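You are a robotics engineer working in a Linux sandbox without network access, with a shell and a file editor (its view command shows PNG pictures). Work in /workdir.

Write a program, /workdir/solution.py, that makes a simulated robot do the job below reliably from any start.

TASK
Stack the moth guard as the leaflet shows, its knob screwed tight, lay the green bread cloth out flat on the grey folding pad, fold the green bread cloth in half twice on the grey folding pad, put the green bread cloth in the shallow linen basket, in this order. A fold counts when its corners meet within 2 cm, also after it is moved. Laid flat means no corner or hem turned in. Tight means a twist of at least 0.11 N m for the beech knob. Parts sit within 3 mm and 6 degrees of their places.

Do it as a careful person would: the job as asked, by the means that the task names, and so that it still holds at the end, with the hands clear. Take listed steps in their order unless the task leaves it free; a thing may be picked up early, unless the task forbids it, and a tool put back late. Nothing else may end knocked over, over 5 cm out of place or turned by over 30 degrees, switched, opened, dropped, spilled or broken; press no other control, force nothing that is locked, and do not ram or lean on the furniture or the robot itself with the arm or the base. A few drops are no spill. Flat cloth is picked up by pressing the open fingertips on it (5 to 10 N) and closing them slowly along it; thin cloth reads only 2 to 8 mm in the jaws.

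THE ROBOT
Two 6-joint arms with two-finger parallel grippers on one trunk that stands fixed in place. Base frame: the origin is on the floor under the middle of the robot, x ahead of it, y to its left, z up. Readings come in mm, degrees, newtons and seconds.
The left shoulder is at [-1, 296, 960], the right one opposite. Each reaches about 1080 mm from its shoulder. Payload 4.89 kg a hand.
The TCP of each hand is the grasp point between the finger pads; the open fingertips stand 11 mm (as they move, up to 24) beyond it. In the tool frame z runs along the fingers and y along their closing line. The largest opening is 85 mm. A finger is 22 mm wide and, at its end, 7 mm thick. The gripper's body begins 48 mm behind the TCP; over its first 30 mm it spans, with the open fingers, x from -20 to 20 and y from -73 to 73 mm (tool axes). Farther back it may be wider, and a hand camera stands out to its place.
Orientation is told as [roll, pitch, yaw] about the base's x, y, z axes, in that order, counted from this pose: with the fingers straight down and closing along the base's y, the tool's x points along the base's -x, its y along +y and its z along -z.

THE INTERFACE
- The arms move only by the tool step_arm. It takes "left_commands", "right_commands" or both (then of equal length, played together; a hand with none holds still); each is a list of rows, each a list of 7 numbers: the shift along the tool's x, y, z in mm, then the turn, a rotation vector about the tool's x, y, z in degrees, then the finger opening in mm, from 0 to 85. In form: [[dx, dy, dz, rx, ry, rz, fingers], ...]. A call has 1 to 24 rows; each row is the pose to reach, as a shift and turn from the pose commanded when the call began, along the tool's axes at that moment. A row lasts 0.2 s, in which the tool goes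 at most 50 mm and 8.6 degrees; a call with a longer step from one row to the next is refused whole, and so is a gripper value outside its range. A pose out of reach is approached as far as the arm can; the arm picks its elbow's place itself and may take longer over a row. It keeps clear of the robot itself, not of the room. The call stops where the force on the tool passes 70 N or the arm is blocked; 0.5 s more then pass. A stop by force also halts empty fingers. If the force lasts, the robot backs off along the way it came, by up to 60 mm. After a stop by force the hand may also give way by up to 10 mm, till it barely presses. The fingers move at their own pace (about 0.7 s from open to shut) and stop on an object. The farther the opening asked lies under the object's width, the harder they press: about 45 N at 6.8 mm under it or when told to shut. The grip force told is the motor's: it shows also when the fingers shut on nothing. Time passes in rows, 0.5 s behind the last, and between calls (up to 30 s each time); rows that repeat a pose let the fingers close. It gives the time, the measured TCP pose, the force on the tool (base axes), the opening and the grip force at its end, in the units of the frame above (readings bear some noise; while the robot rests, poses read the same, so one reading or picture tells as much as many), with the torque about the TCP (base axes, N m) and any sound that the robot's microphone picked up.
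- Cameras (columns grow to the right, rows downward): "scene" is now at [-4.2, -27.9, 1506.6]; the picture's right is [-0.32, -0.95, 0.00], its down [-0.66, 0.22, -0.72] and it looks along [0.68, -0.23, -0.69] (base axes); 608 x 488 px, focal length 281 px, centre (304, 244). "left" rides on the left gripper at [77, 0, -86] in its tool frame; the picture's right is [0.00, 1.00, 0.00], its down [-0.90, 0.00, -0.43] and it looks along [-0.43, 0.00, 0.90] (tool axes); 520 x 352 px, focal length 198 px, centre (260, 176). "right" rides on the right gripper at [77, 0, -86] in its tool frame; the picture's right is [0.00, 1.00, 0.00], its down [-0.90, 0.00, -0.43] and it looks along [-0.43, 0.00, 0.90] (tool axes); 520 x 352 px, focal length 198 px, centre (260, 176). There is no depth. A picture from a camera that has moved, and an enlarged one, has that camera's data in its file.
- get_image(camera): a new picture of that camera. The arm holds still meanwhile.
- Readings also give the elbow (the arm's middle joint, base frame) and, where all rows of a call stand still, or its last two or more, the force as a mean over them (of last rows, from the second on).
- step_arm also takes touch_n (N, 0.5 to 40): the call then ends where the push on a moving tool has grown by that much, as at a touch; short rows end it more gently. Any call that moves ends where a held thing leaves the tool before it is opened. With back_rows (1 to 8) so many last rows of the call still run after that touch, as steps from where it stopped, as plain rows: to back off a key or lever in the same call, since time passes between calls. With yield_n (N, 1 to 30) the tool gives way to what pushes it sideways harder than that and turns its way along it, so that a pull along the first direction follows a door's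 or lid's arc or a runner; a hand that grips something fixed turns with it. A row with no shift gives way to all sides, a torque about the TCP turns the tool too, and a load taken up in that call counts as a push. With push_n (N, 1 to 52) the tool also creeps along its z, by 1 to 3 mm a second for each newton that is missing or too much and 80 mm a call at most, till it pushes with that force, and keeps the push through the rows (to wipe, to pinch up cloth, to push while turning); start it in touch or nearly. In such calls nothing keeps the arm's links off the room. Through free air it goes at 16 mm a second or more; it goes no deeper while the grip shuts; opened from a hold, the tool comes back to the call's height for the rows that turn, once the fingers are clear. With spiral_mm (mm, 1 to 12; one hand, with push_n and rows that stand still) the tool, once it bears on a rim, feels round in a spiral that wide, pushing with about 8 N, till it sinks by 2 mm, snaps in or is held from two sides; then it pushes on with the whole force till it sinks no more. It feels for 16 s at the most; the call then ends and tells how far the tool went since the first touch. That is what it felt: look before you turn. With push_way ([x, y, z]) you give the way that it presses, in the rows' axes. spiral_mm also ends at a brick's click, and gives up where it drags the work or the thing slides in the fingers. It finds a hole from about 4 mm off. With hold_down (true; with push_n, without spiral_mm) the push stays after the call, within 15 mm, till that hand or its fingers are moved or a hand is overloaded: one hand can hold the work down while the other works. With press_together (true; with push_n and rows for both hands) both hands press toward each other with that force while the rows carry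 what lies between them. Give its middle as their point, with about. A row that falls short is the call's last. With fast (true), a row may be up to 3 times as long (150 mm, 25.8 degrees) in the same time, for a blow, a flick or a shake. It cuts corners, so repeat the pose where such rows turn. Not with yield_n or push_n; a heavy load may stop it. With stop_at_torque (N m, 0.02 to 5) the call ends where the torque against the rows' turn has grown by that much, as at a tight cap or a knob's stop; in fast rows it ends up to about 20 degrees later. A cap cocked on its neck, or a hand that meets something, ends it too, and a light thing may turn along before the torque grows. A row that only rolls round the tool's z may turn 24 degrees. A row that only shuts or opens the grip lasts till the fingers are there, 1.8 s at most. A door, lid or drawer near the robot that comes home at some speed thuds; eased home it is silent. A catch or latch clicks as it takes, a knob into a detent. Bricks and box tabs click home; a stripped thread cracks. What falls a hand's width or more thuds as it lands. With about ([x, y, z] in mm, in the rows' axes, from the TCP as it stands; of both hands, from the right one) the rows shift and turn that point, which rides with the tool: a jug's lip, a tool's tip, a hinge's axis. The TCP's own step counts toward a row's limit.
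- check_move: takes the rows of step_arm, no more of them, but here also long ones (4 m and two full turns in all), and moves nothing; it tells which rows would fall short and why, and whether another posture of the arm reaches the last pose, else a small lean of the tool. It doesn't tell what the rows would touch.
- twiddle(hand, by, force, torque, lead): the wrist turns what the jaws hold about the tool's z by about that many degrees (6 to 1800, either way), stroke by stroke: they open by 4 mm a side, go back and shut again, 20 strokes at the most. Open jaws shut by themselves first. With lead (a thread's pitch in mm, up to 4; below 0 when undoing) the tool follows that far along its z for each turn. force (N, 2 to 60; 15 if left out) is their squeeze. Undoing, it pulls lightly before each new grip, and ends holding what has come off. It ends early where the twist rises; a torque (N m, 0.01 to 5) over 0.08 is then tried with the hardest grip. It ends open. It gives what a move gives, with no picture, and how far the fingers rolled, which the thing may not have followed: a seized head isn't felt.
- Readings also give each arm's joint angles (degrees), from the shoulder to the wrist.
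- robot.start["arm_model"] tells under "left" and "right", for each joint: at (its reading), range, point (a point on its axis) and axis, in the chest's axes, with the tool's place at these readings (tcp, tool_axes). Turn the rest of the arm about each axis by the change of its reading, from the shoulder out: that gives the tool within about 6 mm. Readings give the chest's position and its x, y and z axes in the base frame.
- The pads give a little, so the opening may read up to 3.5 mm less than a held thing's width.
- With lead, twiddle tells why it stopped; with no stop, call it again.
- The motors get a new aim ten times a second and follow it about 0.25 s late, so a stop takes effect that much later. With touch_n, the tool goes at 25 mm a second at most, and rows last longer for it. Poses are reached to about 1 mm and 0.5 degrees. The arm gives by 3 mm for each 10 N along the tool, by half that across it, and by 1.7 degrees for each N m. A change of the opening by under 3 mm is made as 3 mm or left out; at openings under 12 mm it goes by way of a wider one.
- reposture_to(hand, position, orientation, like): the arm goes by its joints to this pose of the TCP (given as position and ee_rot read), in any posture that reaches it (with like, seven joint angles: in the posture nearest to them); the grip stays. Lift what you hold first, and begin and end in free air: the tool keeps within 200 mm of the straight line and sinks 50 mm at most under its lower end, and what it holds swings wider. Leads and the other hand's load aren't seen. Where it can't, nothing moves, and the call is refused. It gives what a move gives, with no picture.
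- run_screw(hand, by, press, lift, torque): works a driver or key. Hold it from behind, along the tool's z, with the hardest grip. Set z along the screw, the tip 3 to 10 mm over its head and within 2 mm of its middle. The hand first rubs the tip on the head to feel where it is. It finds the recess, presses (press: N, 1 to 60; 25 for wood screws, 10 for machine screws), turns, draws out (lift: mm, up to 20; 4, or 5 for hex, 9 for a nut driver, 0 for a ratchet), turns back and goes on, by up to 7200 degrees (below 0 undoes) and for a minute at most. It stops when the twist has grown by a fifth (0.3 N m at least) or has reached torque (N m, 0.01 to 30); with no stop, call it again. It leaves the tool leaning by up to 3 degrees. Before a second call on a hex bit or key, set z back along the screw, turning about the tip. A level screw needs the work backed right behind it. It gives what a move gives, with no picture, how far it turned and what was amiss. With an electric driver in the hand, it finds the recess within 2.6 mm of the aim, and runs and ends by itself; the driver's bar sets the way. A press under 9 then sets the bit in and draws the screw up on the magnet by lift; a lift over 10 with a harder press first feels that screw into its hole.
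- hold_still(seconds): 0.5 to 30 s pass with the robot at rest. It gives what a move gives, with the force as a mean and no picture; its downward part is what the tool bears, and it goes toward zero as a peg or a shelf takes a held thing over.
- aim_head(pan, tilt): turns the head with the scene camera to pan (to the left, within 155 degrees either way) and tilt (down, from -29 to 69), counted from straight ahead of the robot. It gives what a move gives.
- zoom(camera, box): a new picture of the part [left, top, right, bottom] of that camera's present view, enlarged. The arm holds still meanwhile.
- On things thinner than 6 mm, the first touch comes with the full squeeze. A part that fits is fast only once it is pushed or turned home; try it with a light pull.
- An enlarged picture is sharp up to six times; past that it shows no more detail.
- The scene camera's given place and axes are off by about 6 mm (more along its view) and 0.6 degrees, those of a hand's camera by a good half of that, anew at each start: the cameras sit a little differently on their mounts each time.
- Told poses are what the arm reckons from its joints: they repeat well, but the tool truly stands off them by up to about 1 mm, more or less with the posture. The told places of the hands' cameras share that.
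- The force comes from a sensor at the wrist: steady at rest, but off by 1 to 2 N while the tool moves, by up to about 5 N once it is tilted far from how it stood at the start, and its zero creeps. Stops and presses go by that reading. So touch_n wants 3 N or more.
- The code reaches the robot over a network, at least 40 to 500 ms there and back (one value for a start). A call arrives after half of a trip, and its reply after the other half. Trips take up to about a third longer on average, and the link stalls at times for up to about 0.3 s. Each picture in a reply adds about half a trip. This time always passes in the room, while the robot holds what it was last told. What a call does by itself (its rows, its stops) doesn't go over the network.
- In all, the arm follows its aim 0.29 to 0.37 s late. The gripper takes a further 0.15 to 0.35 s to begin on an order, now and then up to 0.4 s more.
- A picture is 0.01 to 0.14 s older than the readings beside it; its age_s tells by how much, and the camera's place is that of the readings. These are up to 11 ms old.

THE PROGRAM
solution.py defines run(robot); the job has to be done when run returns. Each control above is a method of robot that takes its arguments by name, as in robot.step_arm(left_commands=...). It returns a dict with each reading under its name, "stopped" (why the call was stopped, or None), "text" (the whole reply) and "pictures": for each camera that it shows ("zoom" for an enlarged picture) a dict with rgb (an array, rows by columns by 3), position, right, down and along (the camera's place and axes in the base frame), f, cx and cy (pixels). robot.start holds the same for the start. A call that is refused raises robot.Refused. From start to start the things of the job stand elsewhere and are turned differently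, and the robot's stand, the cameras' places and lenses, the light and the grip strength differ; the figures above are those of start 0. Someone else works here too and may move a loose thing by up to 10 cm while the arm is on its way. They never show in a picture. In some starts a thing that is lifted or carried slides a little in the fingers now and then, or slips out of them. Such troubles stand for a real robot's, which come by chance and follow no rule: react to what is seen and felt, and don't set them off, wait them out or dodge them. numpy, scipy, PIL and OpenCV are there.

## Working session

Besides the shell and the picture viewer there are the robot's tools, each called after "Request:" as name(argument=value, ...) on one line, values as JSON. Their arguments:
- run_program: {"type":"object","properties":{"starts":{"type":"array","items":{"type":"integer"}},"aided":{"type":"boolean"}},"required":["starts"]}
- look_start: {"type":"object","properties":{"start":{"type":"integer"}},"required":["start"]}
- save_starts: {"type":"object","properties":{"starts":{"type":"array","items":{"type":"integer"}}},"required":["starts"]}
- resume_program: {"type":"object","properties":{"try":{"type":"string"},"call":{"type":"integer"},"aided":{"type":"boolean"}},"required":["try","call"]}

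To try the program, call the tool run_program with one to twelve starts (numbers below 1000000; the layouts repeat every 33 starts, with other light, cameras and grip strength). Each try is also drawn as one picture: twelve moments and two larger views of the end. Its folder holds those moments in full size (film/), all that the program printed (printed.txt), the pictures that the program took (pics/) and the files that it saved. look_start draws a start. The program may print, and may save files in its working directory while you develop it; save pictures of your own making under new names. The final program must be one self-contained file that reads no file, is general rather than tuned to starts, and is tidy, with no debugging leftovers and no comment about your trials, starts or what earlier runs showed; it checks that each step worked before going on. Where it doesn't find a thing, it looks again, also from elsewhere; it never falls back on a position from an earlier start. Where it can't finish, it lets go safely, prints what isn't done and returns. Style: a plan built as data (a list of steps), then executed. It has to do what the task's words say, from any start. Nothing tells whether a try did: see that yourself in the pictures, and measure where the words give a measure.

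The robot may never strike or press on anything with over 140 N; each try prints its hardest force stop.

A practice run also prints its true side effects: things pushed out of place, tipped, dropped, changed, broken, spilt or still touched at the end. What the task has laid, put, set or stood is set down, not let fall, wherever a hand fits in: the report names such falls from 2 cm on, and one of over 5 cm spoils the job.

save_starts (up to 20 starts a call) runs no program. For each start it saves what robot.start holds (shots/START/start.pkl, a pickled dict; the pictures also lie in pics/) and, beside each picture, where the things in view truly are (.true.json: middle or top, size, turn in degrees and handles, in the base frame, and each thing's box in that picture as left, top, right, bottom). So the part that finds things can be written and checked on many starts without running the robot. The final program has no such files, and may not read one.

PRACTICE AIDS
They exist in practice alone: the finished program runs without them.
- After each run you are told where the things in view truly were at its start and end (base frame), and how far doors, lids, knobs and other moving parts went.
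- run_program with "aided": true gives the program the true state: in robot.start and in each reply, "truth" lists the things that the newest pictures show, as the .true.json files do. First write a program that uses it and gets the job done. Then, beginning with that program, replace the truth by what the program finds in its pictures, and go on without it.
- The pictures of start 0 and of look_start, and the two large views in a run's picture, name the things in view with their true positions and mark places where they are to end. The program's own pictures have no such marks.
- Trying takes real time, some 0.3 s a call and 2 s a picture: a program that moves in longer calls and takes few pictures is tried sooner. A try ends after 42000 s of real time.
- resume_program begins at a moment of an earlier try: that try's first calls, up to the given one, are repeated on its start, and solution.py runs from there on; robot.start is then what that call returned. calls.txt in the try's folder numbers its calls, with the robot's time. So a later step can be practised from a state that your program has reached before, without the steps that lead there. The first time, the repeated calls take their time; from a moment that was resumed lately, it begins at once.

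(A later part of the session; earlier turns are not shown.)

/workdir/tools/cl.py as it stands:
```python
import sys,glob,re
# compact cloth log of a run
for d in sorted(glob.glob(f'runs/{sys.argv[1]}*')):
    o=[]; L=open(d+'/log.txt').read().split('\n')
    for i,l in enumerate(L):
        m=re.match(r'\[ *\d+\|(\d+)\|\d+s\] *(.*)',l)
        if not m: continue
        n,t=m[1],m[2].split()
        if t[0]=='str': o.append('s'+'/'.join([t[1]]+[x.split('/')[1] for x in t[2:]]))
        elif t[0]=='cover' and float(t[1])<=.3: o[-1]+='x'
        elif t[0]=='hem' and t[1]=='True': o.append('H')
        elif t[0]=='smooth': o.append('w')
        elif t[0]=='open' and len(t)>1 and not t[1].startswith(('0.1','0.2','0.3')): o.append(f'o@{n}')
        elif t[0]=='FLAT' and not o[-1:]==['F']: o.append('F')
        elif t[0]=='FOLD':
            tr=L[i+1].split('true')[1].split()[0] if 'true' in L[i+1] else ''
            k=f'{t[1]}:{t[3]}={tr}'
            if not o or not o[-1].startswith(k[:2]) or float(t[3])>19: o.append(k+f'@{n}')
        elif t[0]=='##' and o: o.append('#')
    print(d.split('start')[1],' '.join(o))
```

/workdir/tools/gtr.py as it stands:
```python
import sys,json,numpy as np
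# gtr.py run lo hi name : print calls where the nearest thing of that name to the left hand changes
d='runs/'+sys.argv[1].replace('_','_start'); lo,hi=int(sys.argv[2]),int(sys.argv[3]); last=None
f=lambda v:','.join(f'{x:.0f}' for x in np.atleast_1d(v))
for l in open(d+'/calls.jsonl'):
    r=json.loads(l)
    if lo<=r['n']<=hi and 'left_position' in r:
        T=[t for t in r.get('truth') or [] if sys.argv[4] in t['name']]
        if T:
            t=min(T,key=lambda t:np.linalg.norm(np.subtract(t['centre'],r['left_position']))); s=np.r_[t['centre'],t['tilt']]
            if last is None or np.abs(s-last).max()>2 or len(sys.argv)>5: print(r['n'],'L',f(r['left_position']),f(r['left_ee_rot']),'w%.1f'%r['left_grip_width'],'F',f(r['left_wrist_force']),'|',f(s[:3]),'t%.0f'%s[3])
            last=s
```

Request:
run_program(starts=[825,830,832,836,838,842,847,848,850,851,854,855], aided=true)

```text
start 825: the program ran to its end; ended at 1817 s after 840 calls; force stops 0; side effects: lc cloth is still touched; picture: runs/056_start825/film.png
truly, at the start (base frame, mm): moth guard foot middle [761.0, -116.0, 822.0], turned -96.0 degrees; cedar ring middle [662.0, 85.0, 754.0], turned 116.0 degrees; lavender capsule middle [777.0, -36.0, 761.0], turned -61.0 degrees; cedar ring middle [609.0, -9.0, 754.0], turned -119.0 degrees; lavender capsule middle [892.0, 15.0, 761.0], turned -96.0 degrees; cedar ring middle [740.0, 32.0, 757.0], turned -96.0 degrees; lavender capsule middle [906.0, -79.0, 761.0], turned -84.0 degrees; cedar ring middle [674.0, -121.0, 757.0], turned 64.0 degrees; beech knob middle [835.0, -121.0, 763.0], turned -119.0 degrees; green bread cloth middle [778.0, -380.0, 767.0], its own corners [[874.0, -388.0, 757.0], [796.0, -458.0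, 743.0], [716.0, -422.0, 754.0], [815.0, -299.0, 773.0]], 22% lying open; grey folding pad top [775.0, -399.0, 742.0], turned -96.0 degrees; basket top [708.0, -753.0, 747.0], turned -87.0 degrees
truly, at the end (base frame, mm): moth guard foot middle [760.0, -115.0, 822.0], turned -95.0 degrees; cedar ring middle [760.0, -115.0, 841.0], turned 110.0 degrees; lavender capsule middle [760.0, -114.0, 790.0], turned -64.0 degrees; cedar ring middle [760.0, -115.0, 807.0], turned -112.0 degrees; lavender capsule middle [760.0, -115.0, 824.0], turned -111.0 degrees; cedar ring middle [760.0, -115.0, 773.0], turned -131.0 degrees; lavender capsule middle [761.0, -114.0, 858.0], turned -80.0 degrees; cedar ring middle [761.0, -114.0, 876.0], turned 75.0 degrees; beech knob middle [760.0, -115.0, 894.0], turned 99.0 degrees; green bread cloth middle [696.0, -323.0, 1123.0], its own corners [[658.0, -356.0, 1287.0], [662.0, -355.0, 1282.0], [605.0, -349.0, 962.0], [636.0, -365.0, 965.0]], 11% lying open; grey folding pad top [775.0, -399.0, 742.0], turned -96.0 degrees; basket top [708.0, -753.0, 747.0], turned -87.0 degrees; moth guard board middle [768.0, -51.0, 746.0], turned -96.0 degrees

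start 830: the program ran to its end; ended at 961 s after 434 calls; force stops 0; side effects: none; picture: runs/056_start830/film.png
truly, at the start (base frame, mm): moth guard foot middle [779.0, 155.0, 835.0], turned -84.0 degrees; cedar ring middle [608.0, 326.0, 761.0], turned -2.0 degrees; lavender capsule middle [777.0, 230.0, 768.0], turned 152.0 degrees; cedar ring middle [614.0, 226.0, 762.0], turned -75.0 degrees; lavender capsule middle [882.0, 309.0, 768.0], turned -84.0 degrees; cedar ring middle [727.0, 293.0, 764.0], turned -84.0 degrees; lavender capsule middle [871.0, 219.0, 768.0], turned -149.0 degrees; cedar ring middle [699.0, 91.0, 762.0], turned -172.0 degrees; beech knob middle [892.0, 162.0, 769.0], turned -84.0 degrees; green bread cloth middle [839.0, -112.0, 773.0], its own corners [[950.0, -66.0, 748.0], [889.0, -185.0, 748.0], [728.0, -164.0, 748.0], [847.0, -25.0, 792.0]], 23% lying open; basket top [850.0, -530.0, 752.0], turned -85.0 degrees; moth guard board middle [772.0, 219.0, 752.0], turned -84.0 degrees
truly, at the end (base frame, mm): moth guard foot middle [780.0, 154.0, 835.0], turned -85.0 degrees; cedar ring middle [781.0, 153.0, 819.0], turned -31.0 degrees; lavender capsule middle [780.0, 153.0, 800.0], turned 151.0 degrees; cedar ring middle [780.0, 154.0, 857.0], turned -81.0 degrees; lavender capsule middle [780.0, 153.0, 876.0], turned -100.0 degrees; cedar ring middle [780.0, 154.0, 781.0], turned -85.0 degrees; lavender capsule middle [780.0, 153.0, 838.0], turned -150.0 degrees; cedar ring middle [780.0, 153.0, 896.0], turned -160.0 degrees; beech knob middle [780.0, 154.0, 916.0], turned -96.0 degrees; green bread cloth middle [853.0, -535.0, 756.0], its own corners [[770.0, -454.0, 756.0], [764.0, -461.0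, 758.0], [765.0, -454.0, 753.0], [763.0, -455.0, 754.0]], 26% lying open; grey folding pad top [859.0, -120.0, 748.0], turned -84.0 degrees; basket top [850.0, -530.0, 752.0], turned -85.0 degrees

start 832: the program ran to its end; ended at 882 s after 417 calls; force stops 0; side effects: none; picture: runs/056_start832/film.png
truly, at the start (base frame, mm): moth guard foot middle [791.0, 8.0, 815.0], turned -89.0 degrees; cedar ring middle [640.0, 204.0, 747.0], turned 149.0 degrees; lavender capsule middle [831.0, 162.0, 753.0], turned -89.0 degrees; cedar ring middle [681.0, 121.0, 749.0], turned -171.0 degrees; lavender capsule middle [909.0, 163.0, 753.0], turned -89.0 degrees; cedar ring middle [751.0, 161.0, 749.0], turned -89.0 degrees; lavender capsule middle [875.0, 45.0, 753.0], turned -161.0 degrees; cedar ring middle [709.0, 39.0, 749.0], turned -127.0 degrees; beech knob middle [932.0, -16.0, 755.0], turned 100.0 degrees; green bread cloth middle [772.0, -239.0, 761.0], its own corners [[860.0, -210.0, 745.0], [788.0, -309.0, 735.0], [683.0, -284.0, 735.0], [781.0, -189.0, 763.0]], 19% lying open; grey folding pad top [839.0, -267.0, 734.0], turned -89.0 degrees; basket top [781.0, -648.0, 739.0], turned -89.0 degrees; moth guard board middle [790.0, 77.0, 738.0], turned -89.0 degrees; shallow linen basket middle [781.0, -648.0, 758.0], turned -89.0 degrees
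truly, at the end (base frame, mm): moth guard foot middle [791.0, 8.0, 815.0], turned -89.0 degrees; cedar ring middle [791.0, 9.0, 800.0], turned 130.0 degrees; lavender capsule middle [792.0, 9.0, 783.0], turned -94.0 degrees; cedar ring middle [791.0, 9.0, 835.0], turned -171.0 degrees; lavender capsule middle [791.0, 9.0, 853.0], turned -124.0 degrees; cedar ring middle [791.0, 9.0, 871.0], turned -104.0 degrees; lavender capsule middle [791.0, 9.0, 818.0], turned -165.0 degrees; cedar ring middle [791.0, 9.0, 765.0], turned -137.0 degrees; beech knob middle [791.0, 8.0, 890.0], turned 164.0 degrees; green bread cloth middle [776.0, -652.0, 743.0], its own corners [[700.0, -562.0, 743.0], [694.0, -570.0, 744.0], [700.0, -558.0, 740.0], [699.0, -559.0, 742.0]], 26% lying open; grey folding pad top [839.0, -267.0, 734.0], turned -89.0 degrees; basket top [781.0, -648.0, 739.0], turned -89.0 degrees

start 836: the program ran to its end; ended at 1139 s after 515 calls; force stops 0; side effects: none; picture: runs/056_start836/film.png
truly, at the start (base frame, mm): moth guard foot middle [804.0, -21.0, 827.0], turned -86.0 degrees; cedar ring middle [652.0, 157.0, 755.0], turned 162.0 degrees; lavender capsule middle [834.0, 128.0, 761.0], turned -86.0 degrees; cedar ring middle [648.0, 53.0, 756.0], turned 2.0 degrees; lavender capsule middle [760.0, 56.0, 761.0], turned 78.0 degrees; cedar ring middle [939.0, 48.0, 757.0], turned -117.0 degrees; lavender capsule middle [858.0, 66.0, 761.0], turned -34.0 degrees; cedar ring middle [666.0, -44.0, 757.0], turned -56.0 degrees; beech knob middle [968.0, -34.0, 756.0], turned -100.0 degrees; green bread cloth middle [820.0, -290.0, 761.0], its own corners [[949.0, -280.0, 743.0], [878.0, -359.0, 742.0], [701.0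, -314.0, 742.0], [809.0, -113.0, 774.0]], 36% lying open; grey folding pad top [853.0, -299.0, 741.0], turned -87.0 degrees; basket top [782.0, -666.0, 746.0], turned -89.0 degrees; moth guard board middle [800.0, 45.0, 745.0], turned -86.0 degrees; shallow linen basket middle [782.0, -666.0, 764.0], turned -89.0 degrees
truly, at the end (base frame, mm): moth guard foot middle [804.0, -21.0, 827.0], turned -86.0 degrees; cedar ring middle [804.0, -21.0, 811.0], turned 115.0 degrees; lavender capsule middle [805.0, -21.0, 830.0], turned -108.0 degrees; cedar ring middle [804.0, -21.0, 774.0], turned -1.0 degrees; lavender capsule middle [805.0, -21.0, 792.0], turned 79.0 degrees; cedar ring middle [803.0, -21.0, 886.0], turned -92.0 degrees; lavender capsule middle [804.0, -22.0, 867.0], turned -19.0 degrees; cedar ring middle [804.0, -22.0, 849.0], turned -22.0 degrees; beech knob middle [804.0, -21.0, 906.0], turned 55.0 degrees; green bread cloth middle [790.0, -672.0, 750.0], its own corners [[703.0, -596.0, 751.0], [707.0, -581.0, 747.0], [708.0, -584.0, 749.0], [716.0, -585.0, 756.0]], 27% lying open; grey folding pad top [853.0, -299.0, 741.0], turned -87.0 degrees; basket top [782.0, -666.0, 746.0], turned -89.0 degrees

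start 838: the program ran to its end; ended at 1082 s after 419 calls; force stops 0; side effects: none; picture: runs/056_start838/film.png
truly, at the start (base frame, mm): moth guard foot middle [784.0, -60.0, 827.0], turned -85.0 degrees; cedar ring middle [644.0, 95.0, 754.0], turned -72.0 degrees; lavender capsule middle [811.0, 87.0, 758.0], turned -139.0 degrees; cedar ring middle [624.0, 1.0, 752.0], turned -102.0 degrees; lavender capsule middle [907.0, 109.0, 758.0], turned 1.0 degrees; cedar ring middle [734.0, 90.0, 754.0], turned -85.0 degrees; lavender capsule middle [890.0, 25.0, 758.0], turned -85.0 degrees; cedar ring middle [701.0, -74.0, 754.0], turned -150.0 degrees; beech knob middle [892.0, -55.0, 760.0], turned -85.0 degrees; green bread cloth middle [874.0, -309.0, 762.0], its own corners [[961.0, -269.0, 741.0], [915.0, -359.0, 738.0], [772.0, -381.0, 738.0], [871.0, -215.0, 781.0]], 23% lying open; grey folding pad top [854.0, -330.0, 738.0], turned -85.0 degrees; moth guard board middle [778.0, 10.0, 742.0], turned -85.0 degrees
truly, at the end (base frame, mm): moth guard foot middle [785.0, -61.0, 827.0], turned -86.0 degrees; cedar ring middle [785.0, -61.0, 849.0], turned -155.0 degrees; lavender capsule middle [785.0, -60.0, 791.0], turned -135.0 degrees; cedar ring middle [786.0, -60.0, 810.0], turned -111.0 degrees; lavender capsule middle [785.0, -61.0, 868.0], turned -11.0 degrees; cedar ring middle [785.0, -61.0, 887.0], turned -110.0 degrees; lavender capsule middle [785.0, -60.0, 829.0], turned -86.0 degrees; cedar ring middle [785.0, -60.0, 771.0], turned -156.0 degrees; beech knob middle [785.0, -61.0, 908.0], turned 87.0 degrees; green bread cloth middle [819.0, -711.0, 747.0], its own corners [[744.0, -616.0, 748.0], [738.0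, -627.0, 750.0], [743.0, -617.0, 744.0], [745.0, -618.0, 746.0]], 26% lying open; grey folding pad top [854.0, -330.0, 738.0], turned -85.0 degrees; basket top [812.0, -706.0, 743.0], turned -92.0 degrees

start 842: the program ran to its end; ended at 1758 s after 810 calls; force stops 0; side effects: none; picture: runs/056_start842/film.png
truly, at the start (base frame, mm): moth guard foot middle [770.0, -103.0, 823.0], turned -6.0 degrees; cedar ring middle [651.0, 76.0, 755.0], turned -152.0 degrees; lavender capsule middle [796.0, 20.0, 759.0], turned -6.0 degrees; cedar ring middle [611.0, -5.0, 755.0], turned -111.0 degrees; lavender capsule middle [899.0, 32.0, 759.0], turned -83.0 degrees; cedar ring middle [725.0, 43.0, 755.0], turned -94.0 degrees; lavender capsule middle [900.0, -50.0, 759.0], turned 134.0 degrees; cedar ring middle [623.0, -133.0, 755.0], turned -85.0 degrees; beech knob middle [863.0, -116.0, 760.0], turned -94.0 degrees; green bread cloth middle [792.0, -359.0, 767.0], its own corners [[892.0, -344.0, 743.0], [805.0, -443.0, 739.0], [688.0, -416.0, 739.0], [830.0, -233.0, 762.0]], 20% lying open; grey folding pad top [778.0, -386.0, 738.0], turned -94.0 degrees; basket top [696.0, -762.0, 744.0], turned -97.0 degrees; moth guard board middle [756.0, -38.0, 743.0], turned -94.0 degrees
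truly, at the end (base frame, mm): moth guard foot middle [770.0, -104.0, 823.0], turned -6.0 degrees; cedar ring middle [770.0, -104.0, 881.0], turned -162.0 degrees; lavender capsule middle [771.0, -104.0, 789.0], turned -17.0 degrees; cedar ring middle [771.0, -104.0, 807.0], turned -103.0 degrees; lavender capsule middle [771.0, -104.0, 826.0], turned -115.0 degrees; cedar ring middle [771.0, -104.0, 771.0], turned -96.0 degrees; lavender capsule middle [770.0, -104.0, 862.0], turned 126.0 degrees; cedar ring middle [770.0, -103.0, 844.0], turned -88.0 degrees; beech knob middle [770.0, -104.0, 900.0], turned -36.0 degrees; green bread cloth middle [695.0, -760.0, 749.0], its own corners [[624.0, -660.0, 745.0], [623.0, -670.0, 752.0], [634.0, -666.0, 749.0], [630.0, -661.0, 748.0]], 26% lying open; grey folding pad top [778.0, -386.0, 738.0], turned -94.0 degrees; basket top [696.0, -762.0, 744.0], turned -97.0 degrees

start 847: the program ran to its end; ended at 1753 s after 717 calls; force stops 0; side effects: lc cloth is still touched; picture: runs/056_start847/film.png
truly, at the start (base frame, mm): moth guard foot middle [809.0, -21.0, 834.0], turned 56.0 degrees; cedar ring middle [618.0, 147.0, 762.0], turned 82.0 degrees; lavender capsule middle [814.0, 127.0, 769.0], turned -89.0 degrees; cedar ring middle [709.0, 38.0, 765.0], turned 99.0 degrees; lavender capsule middle [888.0, 128.0, 769.0], turned -89.0 degrees; cedar ring middle [738.0, 126.0, 765.0], turned -89.0 degrees; lavender capsule middle [903.0, 40.0, 769.0], turned -124.0 degrees; cedar ring middle [677.0, -75.0, 763.0], turned -89.0 degrees; beech knob middle [885.0, -22.0, 770.0], turned -89.0 degrees; green bread cloth middle [811.0, -283.0, 776.0], its own corners [[904.0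, -292.0, 761.0], [837.0, -361.0, 750.0], [710.0, -303.0, 750.0], [818.0, -226.0, 809.0]], 19% lying open; basket top [762.0, -681.0, 754.0], turned -89.0 degrees; shallow linen basket middle [762.0, -681.0, 772.0], turned -89.0 degrees
truly, at the end (base frame, mm): moth guard foot middle [809.0, -20.0, 834.0], turned 56.0 degrees; cedar ring middle [810.0, -20.0, 818.0], turned 26.0 degrees; lavender capsule middle [809.0, -20.0, 800.0], turned -95.0 degrees; cedar ring middle [809.0, -19.0, 781.0], turned 99.0 degrees; lavender capsule middle [810.0, -20.0, 837.0], turned -95.0 degrees; cedar ring middle [809.0, -21.0, 892.0], turned -82.0 degrees; lavender capsule middle [809.0, -21.0, 874.0], turned -125.0 degrees; cedar ring middle [809.0, -21.0, 855.0], turned -100.0 degrees; beech knob middle [809.0, -20.0, 912.0], turned 130.0 degrees; green bread cloth middle [703.0, -275.0, 1115.0], its own corners [[683.0, -327.0, 1186.0], [682.0, -313.0, 1175.0], [646.0, -325.0, 1011.0], [731.0, -340.0, 1011.0]], 12% lying open; grey folding pad top [824.0, -298.0, 749.0], turned -89.0 degrees; basket top [762.0, -681.0, 754.0], turned -89.0 degrees; moth guard board middle [775.0, 47.0, 753.0], turned -89.0 degrees

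start 848: the program ran to its end; ended at 1301 s after 528 calls; force stops 0; side effects: none; picture: runs/056_start848/film.png
truly, at the start (base frame, mm): moth guard foot middle [787.0, -51.0, 835.0], turned -91.0 degrees; cedar ring middle [649.0, 129.0, 764.0], turned -147.0 degrees; lavender capsule middle [833.0, 95.0, 768.0], turned -91.0 degrees; cedar ring middle [669.0, 18.0, 764.0], turned -91.0 degrees; lavender capsule middle [911.0, 93.0, 768.0], turned -91.0 degrees; cedar ring middle [760.0, 26.0, 764.0], turned -107.0 degrees; lavender capsule middle [927.0, 16.0, 768.0], turned -107.0 degrees; cedar ring middle [663.0, -62.0, 764.0], turned 144.0 degrees; beech knob middle [871.0, -74.0, 769.0], turned 7.0 degrees; green bread cloth middle [788.0, -318.0, 772.0], its own corners [[888.0, -304.0, 753.0], [820.0, -395.0, 748.0], [710.0, -376.0, 756.0], [817.0, -232.0, 762.0]], 22% lying open; basket top [746.0, -716.0, 752.0], turned -85.0 degrees; moth guard board middle [789.0, 15.0, 752.0], turned -91.0 degrees
truly, at the end (base frame, mm): moth guard foot middle [788.0, -51.0, 835.0], turned -91.0 degrees; cedar ring middle [789.0, -51.0, 818.0], turned -161.0 degrees; lavender capsule middle [789.0, -51.0, 799.0], turned -107.0 degrees; cedar ring middle [789.0, -51.0, 895.0], turned -82.0 degrees; lavender capsule middle [788.0, -51.0, 838.0], turned -102.0 degrees; cedar ring middle [788.0, -52.0, 780.0], turned -112.0 degrees; lavender capsule middle [789.0, -51.0, 876.0], turned -122.0 degrees; cedar ring middle [789.0, -50.0, 857.0], turned 144.0 degrees; beech knob middle [788.0, -51.0, 915.0], turned 45.0 degrees; green bread cloth middle [744.0, -721.0, 756.0], its own corners [[654.0, -647.0, 762.0], [648.0, -646.0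, 753.0], [650.0, -644.0, 757.0], [658.0, -645.0, 761.0]], 26% lying open; grey folding pad top [825.0, -331.0, 747.0], turned -91.0 degrees; basket top [746.0, -716.0, 752.0], turned -85.0 degrees

start 850: the program ran to its end; ended at 915 s after 432 calls; force stops 0; side effects: none; picture: runs/056_start850/film.png
truly, at the start (base frame, mm): moth guard foot middle [793.0, 6.0, 820.0], turned -89.0 degrees; cedar ring middle [831.0, 196.0, 754.0], turned -41.0 degrees; lavender capsule middle [840.0, 95.0, 761.0], turned 40.0 degrees; cedar ring middle [649.0, 86.0, 757.0], turned 17.0 degrees; lavender capsule middle [911.0, 155.0, 761.0], turned -89.0 degrees; cedar ring middle [752.0, 152.0, 757.0], turned -89.0 degrees; lavender capsule middle [922.0, 66.0, 761.0], turned 47.0 degrees; cedar ring middle [647.0, -29.0, 757.0], turned 71.0 degrees; beech knob middle [857.0, -10.0, 762.0], turned 4.0 degrees; green bread cloth middle [769.0, -265.0, 762.0], its own corners [[884.0, -232.0, 742.0], [810.0, -339.0, 742.0], [665.0, -250.0, 742.0], [785.0, -112.0, 743.0]], 30% lying open; basket top [806.0, -679.0, 746.0], turned -92.0 degrees; moth guard board middle [792.0, 72.0, 746.0], turned -89.0 degrees
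truly, at the end (base frame, mm): moth guard foot middle [794.0, 3.0, 820.0], turned -90.0 degrees; cedar ring middle [795.0, 3.0, 873.0], turned -55.0 degrees; lavender capsule middle [794.0, 3.0, 789.0], turned 39.0 degrees; cedar ring middle [794.0, 3.0, 839.0], turned 0.0 degrees; lavender capsule middle [794.0, 3.0, 822.0], turned -90.0 degrees; cedar ring middle [794.0, 3.0, 772.0], turned 32.0 degrees; lavender capsule middle [794.0, 3.0, 856.0], turned 50.0 degrees; cedar ring middle [794.0, 3.0, 805.0], turned 80.0 degrees; beech knob middle [794.0, 3.0, 891.0], turned -154.0 degrees; green bread cloth middle [809.0, -687.0, 750.0], its own corners [[726.0, -595.0, 747.0], [728.0, -607.0, 752.0], [735.0, -599.0, 751.0], [729.0, -598.0, 750.0]], 26% lying open; grey folding pad top [844.0, -272.0, 741.0], turned -89.0 degrees; basket top [806.0, -679.0, 746.0], turned -92.0 degrees

start 851: the simulator could not run this start; take another

start 854: the program ran to its end; ended at 880 s after 420 calls; force stops 0; side effects: none; picture: runs/056_start854/film.png
truly, at the start (base frame, mm): moth guard foot middle [792.0, 44.0, 825.0], turned -84.0 degrees; cedar ring middle [659.0, 182.0, 760.0], turned -84.0 degrees; lavender capsule middle [820.0, 165.0, 764.0], turned 117.0 degrees; cedar ring middle [668.0, 100.0, 760.0], turned -84.0 degrees; lavender capsule middle [894.0, 206.0, 764.0], turned -84.0 degrees; cedar ring middle [740.0, 117.0, 760.0], turned -165.0 degrees; lavender capsule middle [897.0, 152.0, 764.0], turned -175.0 degrees; cedar ring middle [675.0, -11.0, 760.0], turned 148.0 degrees; beech knob middle [884.0, 17.0, 765.0], turned 89.0 degrees; green bread cloth middle [772.0, -219.0, 766.0], its own corners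 [[886.0, -175.0, 746.0], [828.0, -288.0, 746.0], [671.0, -237.0, 746.0], [761.0, -64.0, 748.0]], 26% lying open; basket top [868.0, -567.0, 750.0], turned -84.0 degrees; shallow linen basket middle [868.0, -567.0, 768.0], turned -84.0 degrees
truly, at the end (base frame, mm): moth guard foot middle [793.0, 44.0, 825.0], turned -84.0 degrees; cedar ring middle [793.0, 44.0, 810.0], turned -95.0 degrees; lavender capsule middle [794.0, 44.0, 793.0], turned 91.0 degrees; cedar ring middle [793.0, 44.0, 845.0], turned -70.0 degrees; lavender capsule middle [793.0, 44.0, 828.0], turned -84.0 degrees; cedar ring middle [793.0, 45.0, 776.0], turned 169.0 degrees; lavender capsule middle [793.0, 43.0, 862.0], turned -179.0 degrees; cedar ring middle [793.0, 43.0, 879.0], turned 133.0 degrees; beech knob middle [793.0, 44.0, 898.0], turned 38.0 degrees; green bread cloth middle [878.0, -581.0, 753.0], its own corners [[795.0, -500.0, 754.0], [787.0, -508.0, 759.0], [790.0, -500.0, 751.0], [791.0, -500.0, 753.0]], 26% lying open; grey folding pad top [865.0, -227.0, 745.0], turned -84.0 degrees; basket top [868.0, -567.0, 750.0], turned -84.0 degrees

start 855: the program ran to its end; ended at 1751 s after 745 calls; force stops 0; side effects: lc cloth is still touched; picture: runs/056_start855/film.png
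truly, at the start (base frame, mm): moth guard foot middle [775.0, -22.0, 830.0], turned -86.0 degrees; cedar ring middle [609.0, 154.0, 757.0], turned 93.0 degrees; lavender capsule middle [803.0, 134.0, 763.0], turned -86.0 degrees; cedar ring middle [634.0, 30.0, 759.0], turned 72.0 degrees; lavender capsule middle [731.0, 102.0, 763.0], turned 112.0 degrees; cedar ring middle [809.0, 68.0, 759.0], turned -101.0 degrees; lavender capsule middle [917.0, 40.0, 763.0], turned -14.0 degrees; cedar ring middle [625.0, -73.0, 758.0], turned -65.0 degrees; beech knob middle [846.0, -29.0, 765.0], turned -122.0 degrees; green bread cloth middle [843.0, -274.0, 764.0], its own corners [[965.0, -253.0, 746.0], [904.0, -337.0, 744.0], [721.0, -299.0, 744.0], [861.0, -133.0, 744.0]], 32% lying open; grey folding pad top [853.0, -297.0, 743.0], turned -83.0 degrees; basket top [811.0, -690.0, 749.0], turned -83.0 degrees; moth guard board middle [770.0, 47.0, 748.0], turned -86.0 degrees
truly, at the end (base frame, mm): moth guard foot middle [775.0, -23.0, 830.0], turned -86.0 degrees; cedar ring middle [775.0, -23.0, 814.0], turned 87.0 degrees; lavender capsule middle [775.0, -23.0, 833.0], turned -102.0 degrees; cedar ring middle [775.0, -23.0, 890.0], turned 84.0 degrees; lavender capsule middle [775.0, -23.0, 795.0], turned 102.0 degrees; cedar ring middle [775.0, -23.0, 776.0], turned -101.0 degrees; lavender capsule middle [775.0, -23.0, 871.0], turned -10.0 degrees; cedar ring middle [775.0, -23.0, 852.0], turned -35.0 degrees; beech knob middle [775.0, -23.0, 911.0], turned 42.0 degrees; green bread cloth middle [670.0, -291.0, 739.0], its own corners [[549.0, -197.0, 748.0], [741.0, -191.0, 744.0], [872.0, -430.0, 746.0], [597.0, -439.0, 633.0]], 61% lying open; grey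 folding pad top [853.0, -297.0, 743.0], turned -83.0 degrees; basket top [811.0, -690.0, 749.0], turned -83.0 degrees; moth guard board middle [770.0, 47.0, 748.0], turned -86.0 degrees; moth guard leaflet middle [1089.0, -152.0, 876.0], turned -85.0 degrees
```

```bash
cd /workdir; python3 tools/cl.py 056; grep -E "##|CRASH|TIME" runs/056_*/log.txt | cut -c15-17,26-150; tail -3 runs/056_start851/log.txt | cut -c1-200; python3 tools/foldstat.py 056
```

```text
825 s519/19/14 s288/18/16 o@344 s516/13/18 s317/13/7 o@391 H s339/22/16 F 2:16=[16,20]@457 4:43=29@495 # # s519/17/13 s312/17/18x s519/11/10 s307/8/22x s519/15/19 s325/16/13x s519/10/20 s287/9/14 F w F w F 2:15=[11,15]@778 4:21=11@816 # #
830 s513/15/21 s301/15/16 F 2:13=[13,15]@372 4:9=10@410
832 s519/19/17 s317/18/19 F 2:11=[9,10]@355 4:12=15@393
836 s514/7/25 s328/6/16 o@347 s519/17/16 s313/17/20 F 2:18=[17,22]@453 4:16=22@491
838 s519/19/12 s315/19/21 F 2:12=[10,11]@357 4:15=12@395
842 s519/16/18 s321/15/16 s519/19/5 s301/18/17 o@490 H s342/18/17 F 2:16=[14,16]@556 4:24=16@594 # # s520/11/6 s324/10/18x s518/14/20 s321/13/17 F 2:11=[13,15]@748 4:6=11@786
847 s517/18/21 s323/18/13 o@334 s471/27/16 s315/26/10 o@381 H s342/18/17 # s517/17/26 s322/17/14 s512/21/14 s314/20/11x s519/13/15 s320/13/21 F 2:18=[13,16]@648 # o@653 #
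848 s519/23/21 s316/21/17 # s519/17/12 s307/15/16 F 2:11=[5,8]@466 4:7=7@504
850 s519/15/8 s320/16/19 F 2:12=[11,16]@370 4:8=13@408
854 s515/12/12 s332/13/13 o@294 H s340/18/18 F 2:11=[13,13]@358 4:9=12@396
855 s519/14/14 s288/12/17x s519/6/14 s281/6/19x s519/18/26 s307/19/15 o@443 s519/16/13 s281/15/14x s519/19/15 s297/20/21x s519/17/19 s315/17/22 o@604 w o@611 H s337/19/21 o@644 w o@651 s493/7/19 s318/6/14 o@706 # o@711 s451/30/18 s269/38/13
825:[2843|495|1061s] ## Could not fold the cloth in half again: the corners of the cloth do not meet.
825:[2851|500|1070s] ## Could not fold the cloth in half: the cloth does not lie flat.
825:[5314|816|1773s] ## Could not fold the cloth in half again: the corners of the cloth do not meet.
825:[5320|821|1780s] ## Could not fold the cloth in half: the cloth does not lie flat.
825:[5405|840|1817s] TIME
836:[ 612|221|446s] ## Could not screw the knob tight: the beech knob is not in the jaws.
842:[ 450|161|328s] ## Could not stack part 6, a lavender capsule: stopped in row 5 (left hand): the held thing left the tool; t
842:[1762|323|715s] ## Could not lay the cloth out flat: stopped in row 8 (left hand): the held thing left the tool; the command
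842:[3620|594|1285s] ## Could not fold the cloth in half again: the corners of the cloth do not meet.
842:[3626|599|1292s] ## Could not fold the cloth in half: the cloth does not lie flat.
847:[ 616|191|406s] ## Could not screw the knob tight: the beech knob is not in the jaws.
847:[2698|427|1036s] ## Could not lay the cloth out flat: the cloth has slipped from the jaws.
847:[4845|648|1582s] ## Could not fold the cloth in half: the corners of the cloth do not meet.
847:[5246|697|1699s] ## Could not lay the cloth out flat: the lowest corner of the cloth eludes the jaws.
847:[5412|717|1753s] TIME
848:[2287|357|872s] ## Could not lay the cloth out flat: the cloth does not hang from the hand.
850:[  75|31|56s] ## Could not stack part 1, a cedar ring: stopped in row 9 (left hand): the held thing left the tool; the comma
855:[ 189|67|135s] ## Could not stand the knob clear of the growing stack: stopped in row 14 (left hand): the held thing left th
855:[5111|706|1656s] ## Could not lay the cloth out flat: the cloth does not come to lie flat.
855:[5401|745|1751s] TIME
825:457 | l l48 o11>9 in18 hb29 ht43 E -15,-14 | r l39 o15>17 in12 hb29 ht18 E 11,-11 
825:778 | l l48 o11>12 in21 hb33 ht39 E -8,-8 | r l39 o16>17 in11 hb28 ht16 E 12,-2 
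830:372 | l l48 o13>9 in18 hb35 ht45 E -10,-8 | r l48 o12>14 in14 hb27 ht17 E 10,-11 
832:355 | l l48 o14>12 in16 hb26 ht27 E -1,-9 | r l48 o13>14 in13 hb25 ht17 E 8,-6 
836:453 | l l48 o15>12 in12 hb32 ht46 E -16,-15 | r l48 o11>15 in14 hb29 ht16 E 13,-11 
838:357 | l l48 o14>12 in16 hb26 ht29 E -3,-10 | r l48 o12>14 in15 hb25 ht18 E 8,-8 
842:556 | l l48 o14>11 in14 hb25 ht28 E -3,-13 | r l42 o14>14 in16 hb26 ht15 E 11,-12 
842:748 | l l48 o14>12 in15 hb34 ht44 E -11,-10 | r l42 o13>14 in13 hb25 ht17 E 9,-8 
847:648 | l l48 o13>13 in19 hb27 ht33 E -7,-5 | r l48 o19>18 in9 hb29 ht19 E 11,-6 
848:466 | l l48 o13>5 in24 hb40 ht45 E -4,-3 | r l48 o13>16 in12 hb23 ht17 E 6,-5 
850:370 | l l48 o18>16 in14 hb37 ht47 E -9,-13 | r l48 o12>14 in15 hb23 ht19 E 5,-10 
854:358 | l l48 o15>14 in15 hb25 ht32 E -6,-11 | r l48 o14>12 in14 hb27 ht18 E 9,-9 

825:495 l39 o9,22>17,27 trail 11,12>-2,2 top -12,19 hb18,19 ht35 E -16,6 max 29
825:816 l39 o11,2>29,25 trail 3,12>8,2 top -2,3 hb29,21 ht28 E -3,-6 max 11
830:410 l48 o15,10>19,14 trail 11,10>-1,1 top 6,-8 hb24,25 ht23 E 2,-1 max 10
832:393 l48 o18,9>20,14 trail 6,9>0,1 top 10,-6 hb26,26 ht20 E 6,-6 max 15
836:491 l48 o4,18>11,24 trail 11,13>-1,1 top -13,17 hb25,24 ht21 E 3,-1 max 22
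838:395 l48 o18,9>21,15 trail 8,7>-1,-2 top 10,-6 hb22,23 ht20 E 3,-5 max 12
842:594 l42 o7,21>14,24 trail -11,-12>3,0 top -14,8 hb27,24 ht22 E 3,-6 max 16
842:786 l42 o16,11>19,15 trail 8,8>0,-3 top 7,-9 hb28,28 ht24 E 4,0 max 11
848:504 l48 o18,16>20,21 trail 5,6>2,-2 top 3,-3 hb24,23 ht23 E 0,3 max 7
850:408 l48 o17,8>21,15 trail 9,4>-1,-3 top 10,-8 hb25,26 ht21 E 3,-1 max 13
854:396 l48 o18,9>20,14 trail 8,8>-0,-1 top 8,-8 hb26,25 ht23 E 2,-3 max 12
tail: cannot open 'runs/056_start851/log.txt' for reading: No such file or directory
```

```bash
cd /workdir && cat tools/trail2.py; python3 tools/trail2.py 040 041 042 048 056 | sort -k3 -n | cut -c1-150
```

```text
import sys,re; sys.path.insert(0,'tools')
from lib import *
g=load('a_base.py'); globals().update(g)
f=lambda v:','.join(f'{x:.0f}' for x in np.atleast_1d(v))
out=[]
for d in sorted(sum((glob.glob(f'runs/{a}_*') for a in sys.argv[1:]),[])):
    l=open(d+'/state.txt').readlines()[-1]; m=re.search(r"'edge':_fr\(np.array\((\[.*?\])\),([-\d.e]+)",l)
    if not m: continue
    E=Frame(np.array(eval(m[1])),float(m[2])); lean=eval(re.search(r"'lean':(\{.*?\})",l)[1])
    R={r['n']:r for r in map(json.loads,open(d+'/calls.jsonl'))}
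    def C(n):
        c=np.array([t for t in R[n]['truth'] if 'own_corners' in t][0]['own_corners']); return np.c_[E.local(c),c[:,2]-E.centre[2]]
    def H(n,h):
        ax=Rotation.from_euler('xyz',R[n][h+'_ee_rot'],degrees=True).as_matrix()@FINGERS_DOWN; p=np.array(R[n][h+'_position'])+24*ax[:,2]; return np.r_[E.local(p),p[2]-E.centre[2]]
    n0=None
    for l in open(d+'/log.txt'):
        if '.clamp' in l: n0=int(l.split('|')[1]) if ',' in l else None
        if 'FOLD 4' in l and n0 and 15<int(l.split('|')[1])-n0<20:
            n=int(l.split('|')[1]); a,b,h,c=C(n0-3),C(n0+2),C(n0+3),C(n0+5)
            far=np.argsort(a[:,0])[2:]; far=far[np.argsort(a[far,2]+C(n0-4)[far,2])]; near=[[j for j in ((i+1)%4,(i-1)%4) if j not in far][0] for i in far]
            D=lambda x,p:x[p[1]]-x[p[0]]
            out.append((D(c,far)[1]-D(c,far)[0],f"{d[5:8]}_{d[-3:]}:{n} l{lean['right']} held {f(D(a,near)[:2])}>{f(D(b,near))} y{f(b[near,1]-H(n0+2,'right')[1])} span{H(n0+2,'left')[1]-b[near,1].mean():.0f} | trail {f(D(a,far)[:2])} hang {f(D(h,far))} at {f((h[far].mean(0)-H(n0+3,'right'))[:2])} > {f(D(c,far)[:2])}")); n0=None
for o in sorted(out): print(o[1])
040_660:400 l36 held 10,-6>4,-7,-4 y-0,-7 span175 | trail 3,7 hang 0,8,-2 at 2,-7 > -0,2
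040_662:439 l32 held 2,-1>0,-1,2 y-5,-6 span168 | trail 2,2 hang 9,-4,4 at 3,-15 > 6,-8
040_664:442 l45 held 4,-8>3,-8,-1 y-3,-11 span170 | trail 4,10 hang 9,7,0 at -2,-5 > 4,-0
040_665:710 l48 held -5,-5>-2,-1,3 y1,-0 span163 | trail -2,6 hang -2,-3,18 at 3,-30 > 20,-9
040_671:475 l48 held 9,-7>6,-7,-4 y-3,-11 span177 | trail 6,6 hang 4,7,-1 at -1,7 > -0,-1
040_672:392 l48 held 5,-3>3,-4,-1 y-3,-7 span174 | trail 3,6 hang 5,7,1 at 0,-10 > 2,1
040_677:668 l39 held -3,1>0,-2,1 y-2,-4 span175 | trail 1,0 hang 7,-11,5 at 10,-15 > 9,-13
040_677:946 l39 held 3,-7>1,-7,0 y2,-5 span177 | trail 5,6 hang 6,5,0 at 3,-6 > -1,-0
040_684:457 l48 held -2,-6>-1,-2,2 y-7,-9 span172 | trail -1,10 hang 20,-11,13 at -2,-4 > 17,-16
040_684:798 l48 held 0,5>1,3,1 y-9,-7 span172 | trail 3,7 hang -2,-6,9 at 7,-23 > 8,-12
040_691:416 l48 held 3,-0>3,-1,-1 y-7,-9 span165 | trail 4,6 hang 3,11,-2 at 2,-22 > 1,-0
041_693:601 l39 held -1,-3>-1,-2,3 y-7,-9 span167 | trail 0,0 hang 21,-6,9 at 18,-20 > 13,-15
041_697:476 l48 held -5,-4>-2,-1,2 y-8,-9 span169 | trail 1,12 hang 14,7,5 at 4,-12 > 5,1
041_700:539 l48 held -10,-4>-2,3,2 y-6,-3 span166 | trail 0,10 hang 8,-0,8 at 8,-18 > 12,-8
041_702:522 l45 held 2,11>-2,8,3 y-8,-0 span170 | trail 0,-1 hang 2,-2,8 at 7,-21 > 12,-9
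041_705:387 l48 held 3,-1>2,-3,0 y-9,-12 span170 | trail 4,7 hang 2,4,-1 at 11,-23 > 2,-0
041_706:414 l48 held -4,-11>-1,-12,1 y1,-11 span175 | trail 1,-0 hang 1,-4,8 at 5,-14 > 9,-5
041_710:550 l42 held 6,-10>4,-15,-3 y3,-12 span169 | trail 7,11 hang 5,15,1 at -1,-10 > 2,2
041_713:473 l32 held 5,-2>1,-3,-1 y-3,-5 span171 | trail 4,4 hang 3,5,3 at -16,-19 > 6,-6
041_713:663 l32 held 6,-4>3,-7,-2 y-2,-8 span174 | trail 5,4 hang 2,1,4 at -2,-14 > 1,-3
041_717:419 l48 held -7,8>-5,8,3 y-10,-3 span174 | trail -11,-7 hang 4,-5,7 at 9,-6 > -3,-6
041_718:414 l48 held 5,2>4,-0,-2 y-6,-6 span169 | trail 4,7 hang 1,11,2 at -3,-10 > 3,2
042_727:397 l42 held 5,-8>4,-9,-5 y-2,-11 span176 | trail 8,7 hang 4,7,-5 at 3,-7 > -1,-0
042_728:826 l36 held -11,-14>-10,-29,16 y23,-7 span169 | trail 3,3 hang 2,2,3 at -11,0 > 7,-4
042_729:397 l48 held 8,-4>5,-4,-3 y-6,-10 span175 | trail 4,8 hang 17,4,-2 at 7,-10 > 1,-1
042_732:395 l48 held -1,1>-2,1,1 y-7,-6 span164 | trail -3,-8 hang -4,-3,0 at 11,-30 > -1,0
042_734:468 l48 held 3,-1>-20,7,19 y-8,-1 span164 | trail 6,12 hang 1,-1,1 at 9,-39 > 6,-6
042_736:498 l48 held 3,-2>6,-4,-5 y-7,-11 span170 | trail 6,9 hang 23,6,-4 at 14,-10 > 0,1
042_740:507 l48 held -5,-2>-3,-0,4 y-7,-7 span168 | trail 3,6 hang 13,-5,6 at 15,-22 > 8,-8
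042_741:319 l48 held 2,-5>-0,-4,2 y-3,-7 span176 | trail -3,1 hang 19,-7,9 at 13,-19 > 11,-7
042_741:865 l48 held -9,-8>-15,-17,15 y16,-1 span159 | trail 5,19 hang 6,12,3 at 3,-16 > 3,6
042_742:381 l48 held -2,-8>2,-7,-1 y-2,-9 span178 | trail 8,10 hang 18,4,-6 at 4,-7 > -2,-2
042_744:437 l42 held 0,-2>-1,-2,2 y-7,-9 span169 | trail -5,9 hang 17,0,10 at 11,-14 > 9,-5
042_745:470 l45 held -2,-8>0,-2,1 y-6,-8 span171 | trail 4,10 hang 1,6,-2 at 12,-10 > -0,2
042_747:477 l48 held 7,-13>4,-14,-3 y-1,-15 span179 | trail 4,6 hang 2,6,-1 at 4,-9 > 2,-0
048_760:395 l42 held 0,-4>0,-4,1 y-10,-14 span167 | trail 1,8 hang 2,-4,7 at 5,-6 > 8,-7
048_761:409 l36 held -13,-6>-1,-0,4 y-15,-16 span175 | trail 6,15 hang 6,-3,6 at -3,-31 > 9,-8
048_768:615 l45 held 2,2>2,1,-1 y-10,-9 span168 | trail -0,7 hang 1,7,5 at 5,-16 > 5,0
048_769:553 l48 held 6,-10>2,-7,-1 y-9,-16 span178 | trail 3,4 hang 11,-1,0 at 1,-3 > 2,-3
048_774:663 l48 held 0,0>0,1,1 y-13,-12 span168 | trail 2,8 hang 15,-9,10 at 4,-15 > 14,-15
048_781:395 l48 held -1,6>-4,7,4 y-13,-6 span167 | trail -5,4 hang 18,-8,13 at -22,-9 > 17,-15
048_786:443 l48 held -6,4>-4,5,2 y-16,-10 span166 | trail -5,-9 hang -2,-10,4 at 10,-16 > -0,-2
048_787:493 l48 held 6,-12>4,-12,-3 y-3,-16 span177 | trail 1,9 hang 4,16,3 at -3,-12 > 3,3
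048_788:347 l48 held -1,3>-2,4,4 y-13,-9 span168 | trail -4,0 hang 15,-10,12 at -0,-12 > 14,-18
048_788:681 l48 held 11,-11>7,-15,-5 y-1,-16 span174 | trail 6,2 hang 0,1,-5 at 10,-8 > -0,-4
048_791:496 l48 held 0,1>-1,4,2 y-10,-6 span167 | trail 5,12 hang 21,-4,4 at 9,-29 > 8,-8
056_825:495 l39 held 13,-17>6,-21,-8 y1,-21 span176 | trail 11,12 hang 5,14,-4 at -4,-5 > -2,5
056_825:816 l39 held -9,-13>-2,-3,3 y-7,-10 span180 | trail 3,12 hang 14,9,4 at 1,-13 > 7,2
056_830:410 l48 held 5,-11>4,-11,-4 y-3,-15 span176 | trail 11,10 hang 5,6,-7 at 6,2 > -2,0
056_832:393 l48 held 9,-3>5,-6,-3 y-12,-19 span177 | trail 6,9 hang 5,6,-3 at 5,-8 > 0,0
056_836:491 l48 held 14,-15>10,-18,-8 y0,-17 span177 | trail 11,13 hang -3,12,-10 at 18,-8 > -1,0
056_838:395 l48 held 9,-8>5,-9,-3 y-13,-22 span176 | trail 8,7 hang 2,7,-5 at 2,-20 > -0,-2
056_842:594 l42 held -14,8>-8,10,6 y-19,-9 span177 | trail -11,-12 hang 2,-11,11 at -6,-15 > 4,0
056_842:786 l42 held 5,-12>4,-12,-3 y-3,-14 span175 | trail 8,8 hang 26,-3,-4 at -1,2 > -1,-4
056_848:504 l48 held 2,-4>0,-3,1 y-10,-13 span169 | trail 5,6 hang 2,2,0 at 13,-8 > 1,-2
056_850:408 l48 held 10,-10>5,-10,-3 y-2,-13 span176 | trail 9,4 hang 8,2,-5 at 6,-9 > -2,-3
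056_854:396 l48 held 9,-10>5,-10,-3 y-8,-17 span176 | trail 8,8 hang 17,6,-3 at -3,3 > -0,-2
```

```bash
cd /workdir && cat tools/tops.py; grep -E "open|FLAT" runs/056_*/log.txt | cut -c15-17,26-140; python3 tools/gtr.py 056_836 210 222 knob;  python3 tools/gtr.py 056_847 180 192 knob
```

```text
import sys; sys.path.insert(0,'/workdir/tools')
from lib import *
g=load('a_base.py','c_see.py','d_outline.py'); globals().update(g)
# tops.py cols scale files...
ims=[]
fs=[]
for a in sys.argv[3:]:
    if os.path.isdir(a):
        fs+=[f"{a}/p{int(l.split('|')[1]):03d}_rz.png" for l in open(a+'/log.txt') if 'SWEEP' in l]
    else: fs.append(a)
for f in fs:
    d=os.path.dirname(f); n=int(os.path.basename(f)[1:4]); p=[pic(g,f'{d}/p{k:03d}_rz.png') for k in (n-2,n)]
    import re
    c=np.array(eval(re.search(r'grey folding pad (\[.*?\])',open(d+'/log.txt').read()).group(1)))
    o=Outline(p,c+[0,0,5]); im=o.plan.rgb.copy()
    P=lambda q:tuple(np.rint(q-o.plan.origin).astype(int).tolist())
    if o.area>3000:
        for q,h in list(zip(o.rim,o.hem))[::2]: cv2.circle(im,P(q),1,(255,0,0) if h>0.035 else (0,0,255),-1)
        for k in o.corners: cv2.circle(im,P(k.tip),9,(255,255,0),2)
    im=np.ascontiguousarray(im.transpose(1,0,2)[::-1,::-1][60:-60,60:-60])
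    ims.append(label(cv2.resize(im,None,fx=float(sys.argv[2]),fy=float(sys.argv[2]),interpolation=cv2.INTER_AREA),d.split('start')[1]+' '+os.path.basename(f)[1:4]))
tile(ims,int(sys.argv[1]))
825:[1295|259|559s] open 0.22
825:[1969|344|747s] open 0.82 [8,2,1,1] [303,364,298,363] sk5 bl8 rg22 0.09 z [1,1,4,1]
825:[2310|391|852s] open 0.96 [3,7,1,1] [357,360,355,369] sk9 bl7 rg38 0.85 z [1,1,1,2]
825:[2488|425|924s] FLAT 0.97 [3,4,1,1] z [1,1,1,1]
825:[2492|429|928s] FLAT 0.97 [3,4,1,0] z [1,1,1,1]
825:[2851|500|1070s] open 0.25
825:[2858|505|1077s] open 0.25
825:[4982|732|1605s] FLAT 0.97 [4,5,1,8] z [1,9,5,21]
825:[5001|739|1619s] FLAT 0.97 [4,5,0,8] z [1,9,5,23]
825:[5018|746|1633s] FLAT 0.98 [4,4,0,7] z [1,9,5,22]
825:[5021|750|1636s] FLAT 0.98 [4,5,1,7] z [1,9,5,22]
825:[5320|821|1780s] open 0.27
825:[5327|826|1788s] open 0.27
830:[1213|258|570s] open 0.23
830:[1867|341|759s] FLAT 1.00 [1,2,1,2] z [0,0,4,0]
830:[1870|345|762s] FLAT 1.00 [3,3,1,3] z [0,0,4,0]
832:[1210|249|527s] open 0.19
832:[1874|324|688s] FLAT 0.99 [4,1,3,3] z [1,1,1,1]
832:[1877|328|691s] FLAT 0.99 [5,1,3,3] z [1,1,1,1]
836:[1277|292|651s] open 0.36
836:[1645|347|768s] open 0.91 [1,2,4,4] [319,367,324,367] sk7 bl4 rg4 0.02 z [7,1,1,3]
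836:[2295|422|943s] FLAT 1.00 [5,3,2,1] z [1,1,1,1]
836:[2299|426|946s] FLAT 1.00 [5,1,1,2] z [1,1,1,1]
838:[1444|258|660s] open 0.23
838:[2176|326|842s] FLAT 0.99 [4,2,1,5] z [1,1,2,1]
838:[2181|330|846s] FLAT 0.99 [4,1,1,5] z [1,1,2,1]
842:[1382|288|647s] open 0.20
842:[1808|331|734s] open 0.16
842:[3048|490|1074s] open 0.97 [4,3,4,2] [355,365,356,368] sk0 bl4 rg22 0.82 z [1,1,1,1]
842:[3266|524|1145s] FLAT 1.00 [4,4,3,4] z [1,1,1,1]
842:[3269|528|1148s] FLAT 1.00 [4,3,3,4] z [1,1,1,1]
842:[3626|599|1292s] open 0.26
842:[3633|604|1300s] open 0.26
842:[4742|716|1556s] FLAT 0.99 [0,2,1,2] z [6,1,14,6]
842:[4746|720|1560s] FLAT 0.99 [1,2,1,1] z [6,1,14,6]
847:[1351|258|615s] open 0.19
847:[1989|334|799s] open 0.84 [4,2,2,4] [302,366,303,366] sk8 bl4 rg3 0.03 z [6,1,1,4]
847:[2442|381|927s] open 0.95 [4,2,1,7] [355,363,351,367] sk15 bl7 rg43 0.79 z [1,1,1,1]
847:[2798|445|1077s] open 0.29
847:[4690|617|1509s] FLAT 0.98 [3,1,1,4] z [2,9,5,16]
847:[4694|621|1514s] FLAT 0.98 [4,1,1,3] z [2,9,5,16]
847:[4853|653|1593s] open 0.51
847:[5308|707|1726s] open 0.16
848:[1329|233|578s] open 0.22
848:[2352|367|897s] open 0.18
848:[3128|435|1076s] FLAT 0.99 [5,3,3,6] z [1,7,1,1]
848:[3133|439|1081s] FLAT 0.99 [5,3,3,5] z [1,7,1,1]
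850:[1256|263|544s] open 0.30
850:[1779|339|714s] FLAT 0.99 [5,1,1,1] z [9,1,4,1]
850:[1783|343|719s] FLAT 0.99 [4,2,1,1] z [9,1,4,1]
854:[1181|239|494s] open 0.26
854:[1503|294|615s] open 0.87 [6,2,2,2] [341,370,288,367] sk39 bl6 rg25 0.45 z [1,1,8,2]
854:[1672|327|684s] FLAT 0.99 [3,3,0,2] z [1,1,9,1]
854:[1675|331|687s] FLAT 0.99 [3,3,1,3] z [1,1,9,1]
855:[1334|279|638s] open 0.32
855:[2699|443|1023s] open 0.84 [5,3,3,3] [299,364,301,363] sk11 bl5 rg6 0.04 z [2,15,1,4]
855:[4401|604|1424s] open 0.98 [2,4,2,10] z [1,1,1,1]
855:[4426|611|1439s] open 0.98 [2,5,2,12] z [1,1,1,1]
855:[4675|644|1515s] open 0.98 [3,4,3,12] z [1,1,1,1]
855:[4700|651|1530s] open 0.98 [3,5,2,13] z [1,1,1,1]
855:[5111|706|1656s] open 0.81 [2,0,1,1] [289,359,277,369] sk6 bl2 rg11 0.06 z [3,4,19,3]
855:[5118|711|1664s] open 0.81 [1,1,1,1] [289,358,276,368] sk7 bl1 rg9 0.06 z [3,4,19,3]
210 L 671,-133,771 -0,-0,75 w45.1 F -0,0,-0 | 671,-132,754 t0
212 L 834,129,800 -0,0,99 w31.3 F -0,0,0 | 834,129,783 t0
213 L 834,129,780 0,0,99 w31.3 F 0,0,1 | 833,129,763 t0
217 L 834,129,822 0,-0,134 w45.1 F -0,0,0 | 800,122,763 t0
218 L 835,129,811 0,-0,134 w45.1 F -0,0,0 | 764,116,763 t0
180 L 807,-13,907 -0,50,110 w50.9 F 1,-3,4 | 814,128,770 t0
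187 L 815,128,829 0,0,134 w45.2 F -0,0,0 | 769,119,770 t1
188 L 814,128,817 0,0,134 w45.2 F -1,0,0 | 747,117,770 t0
```

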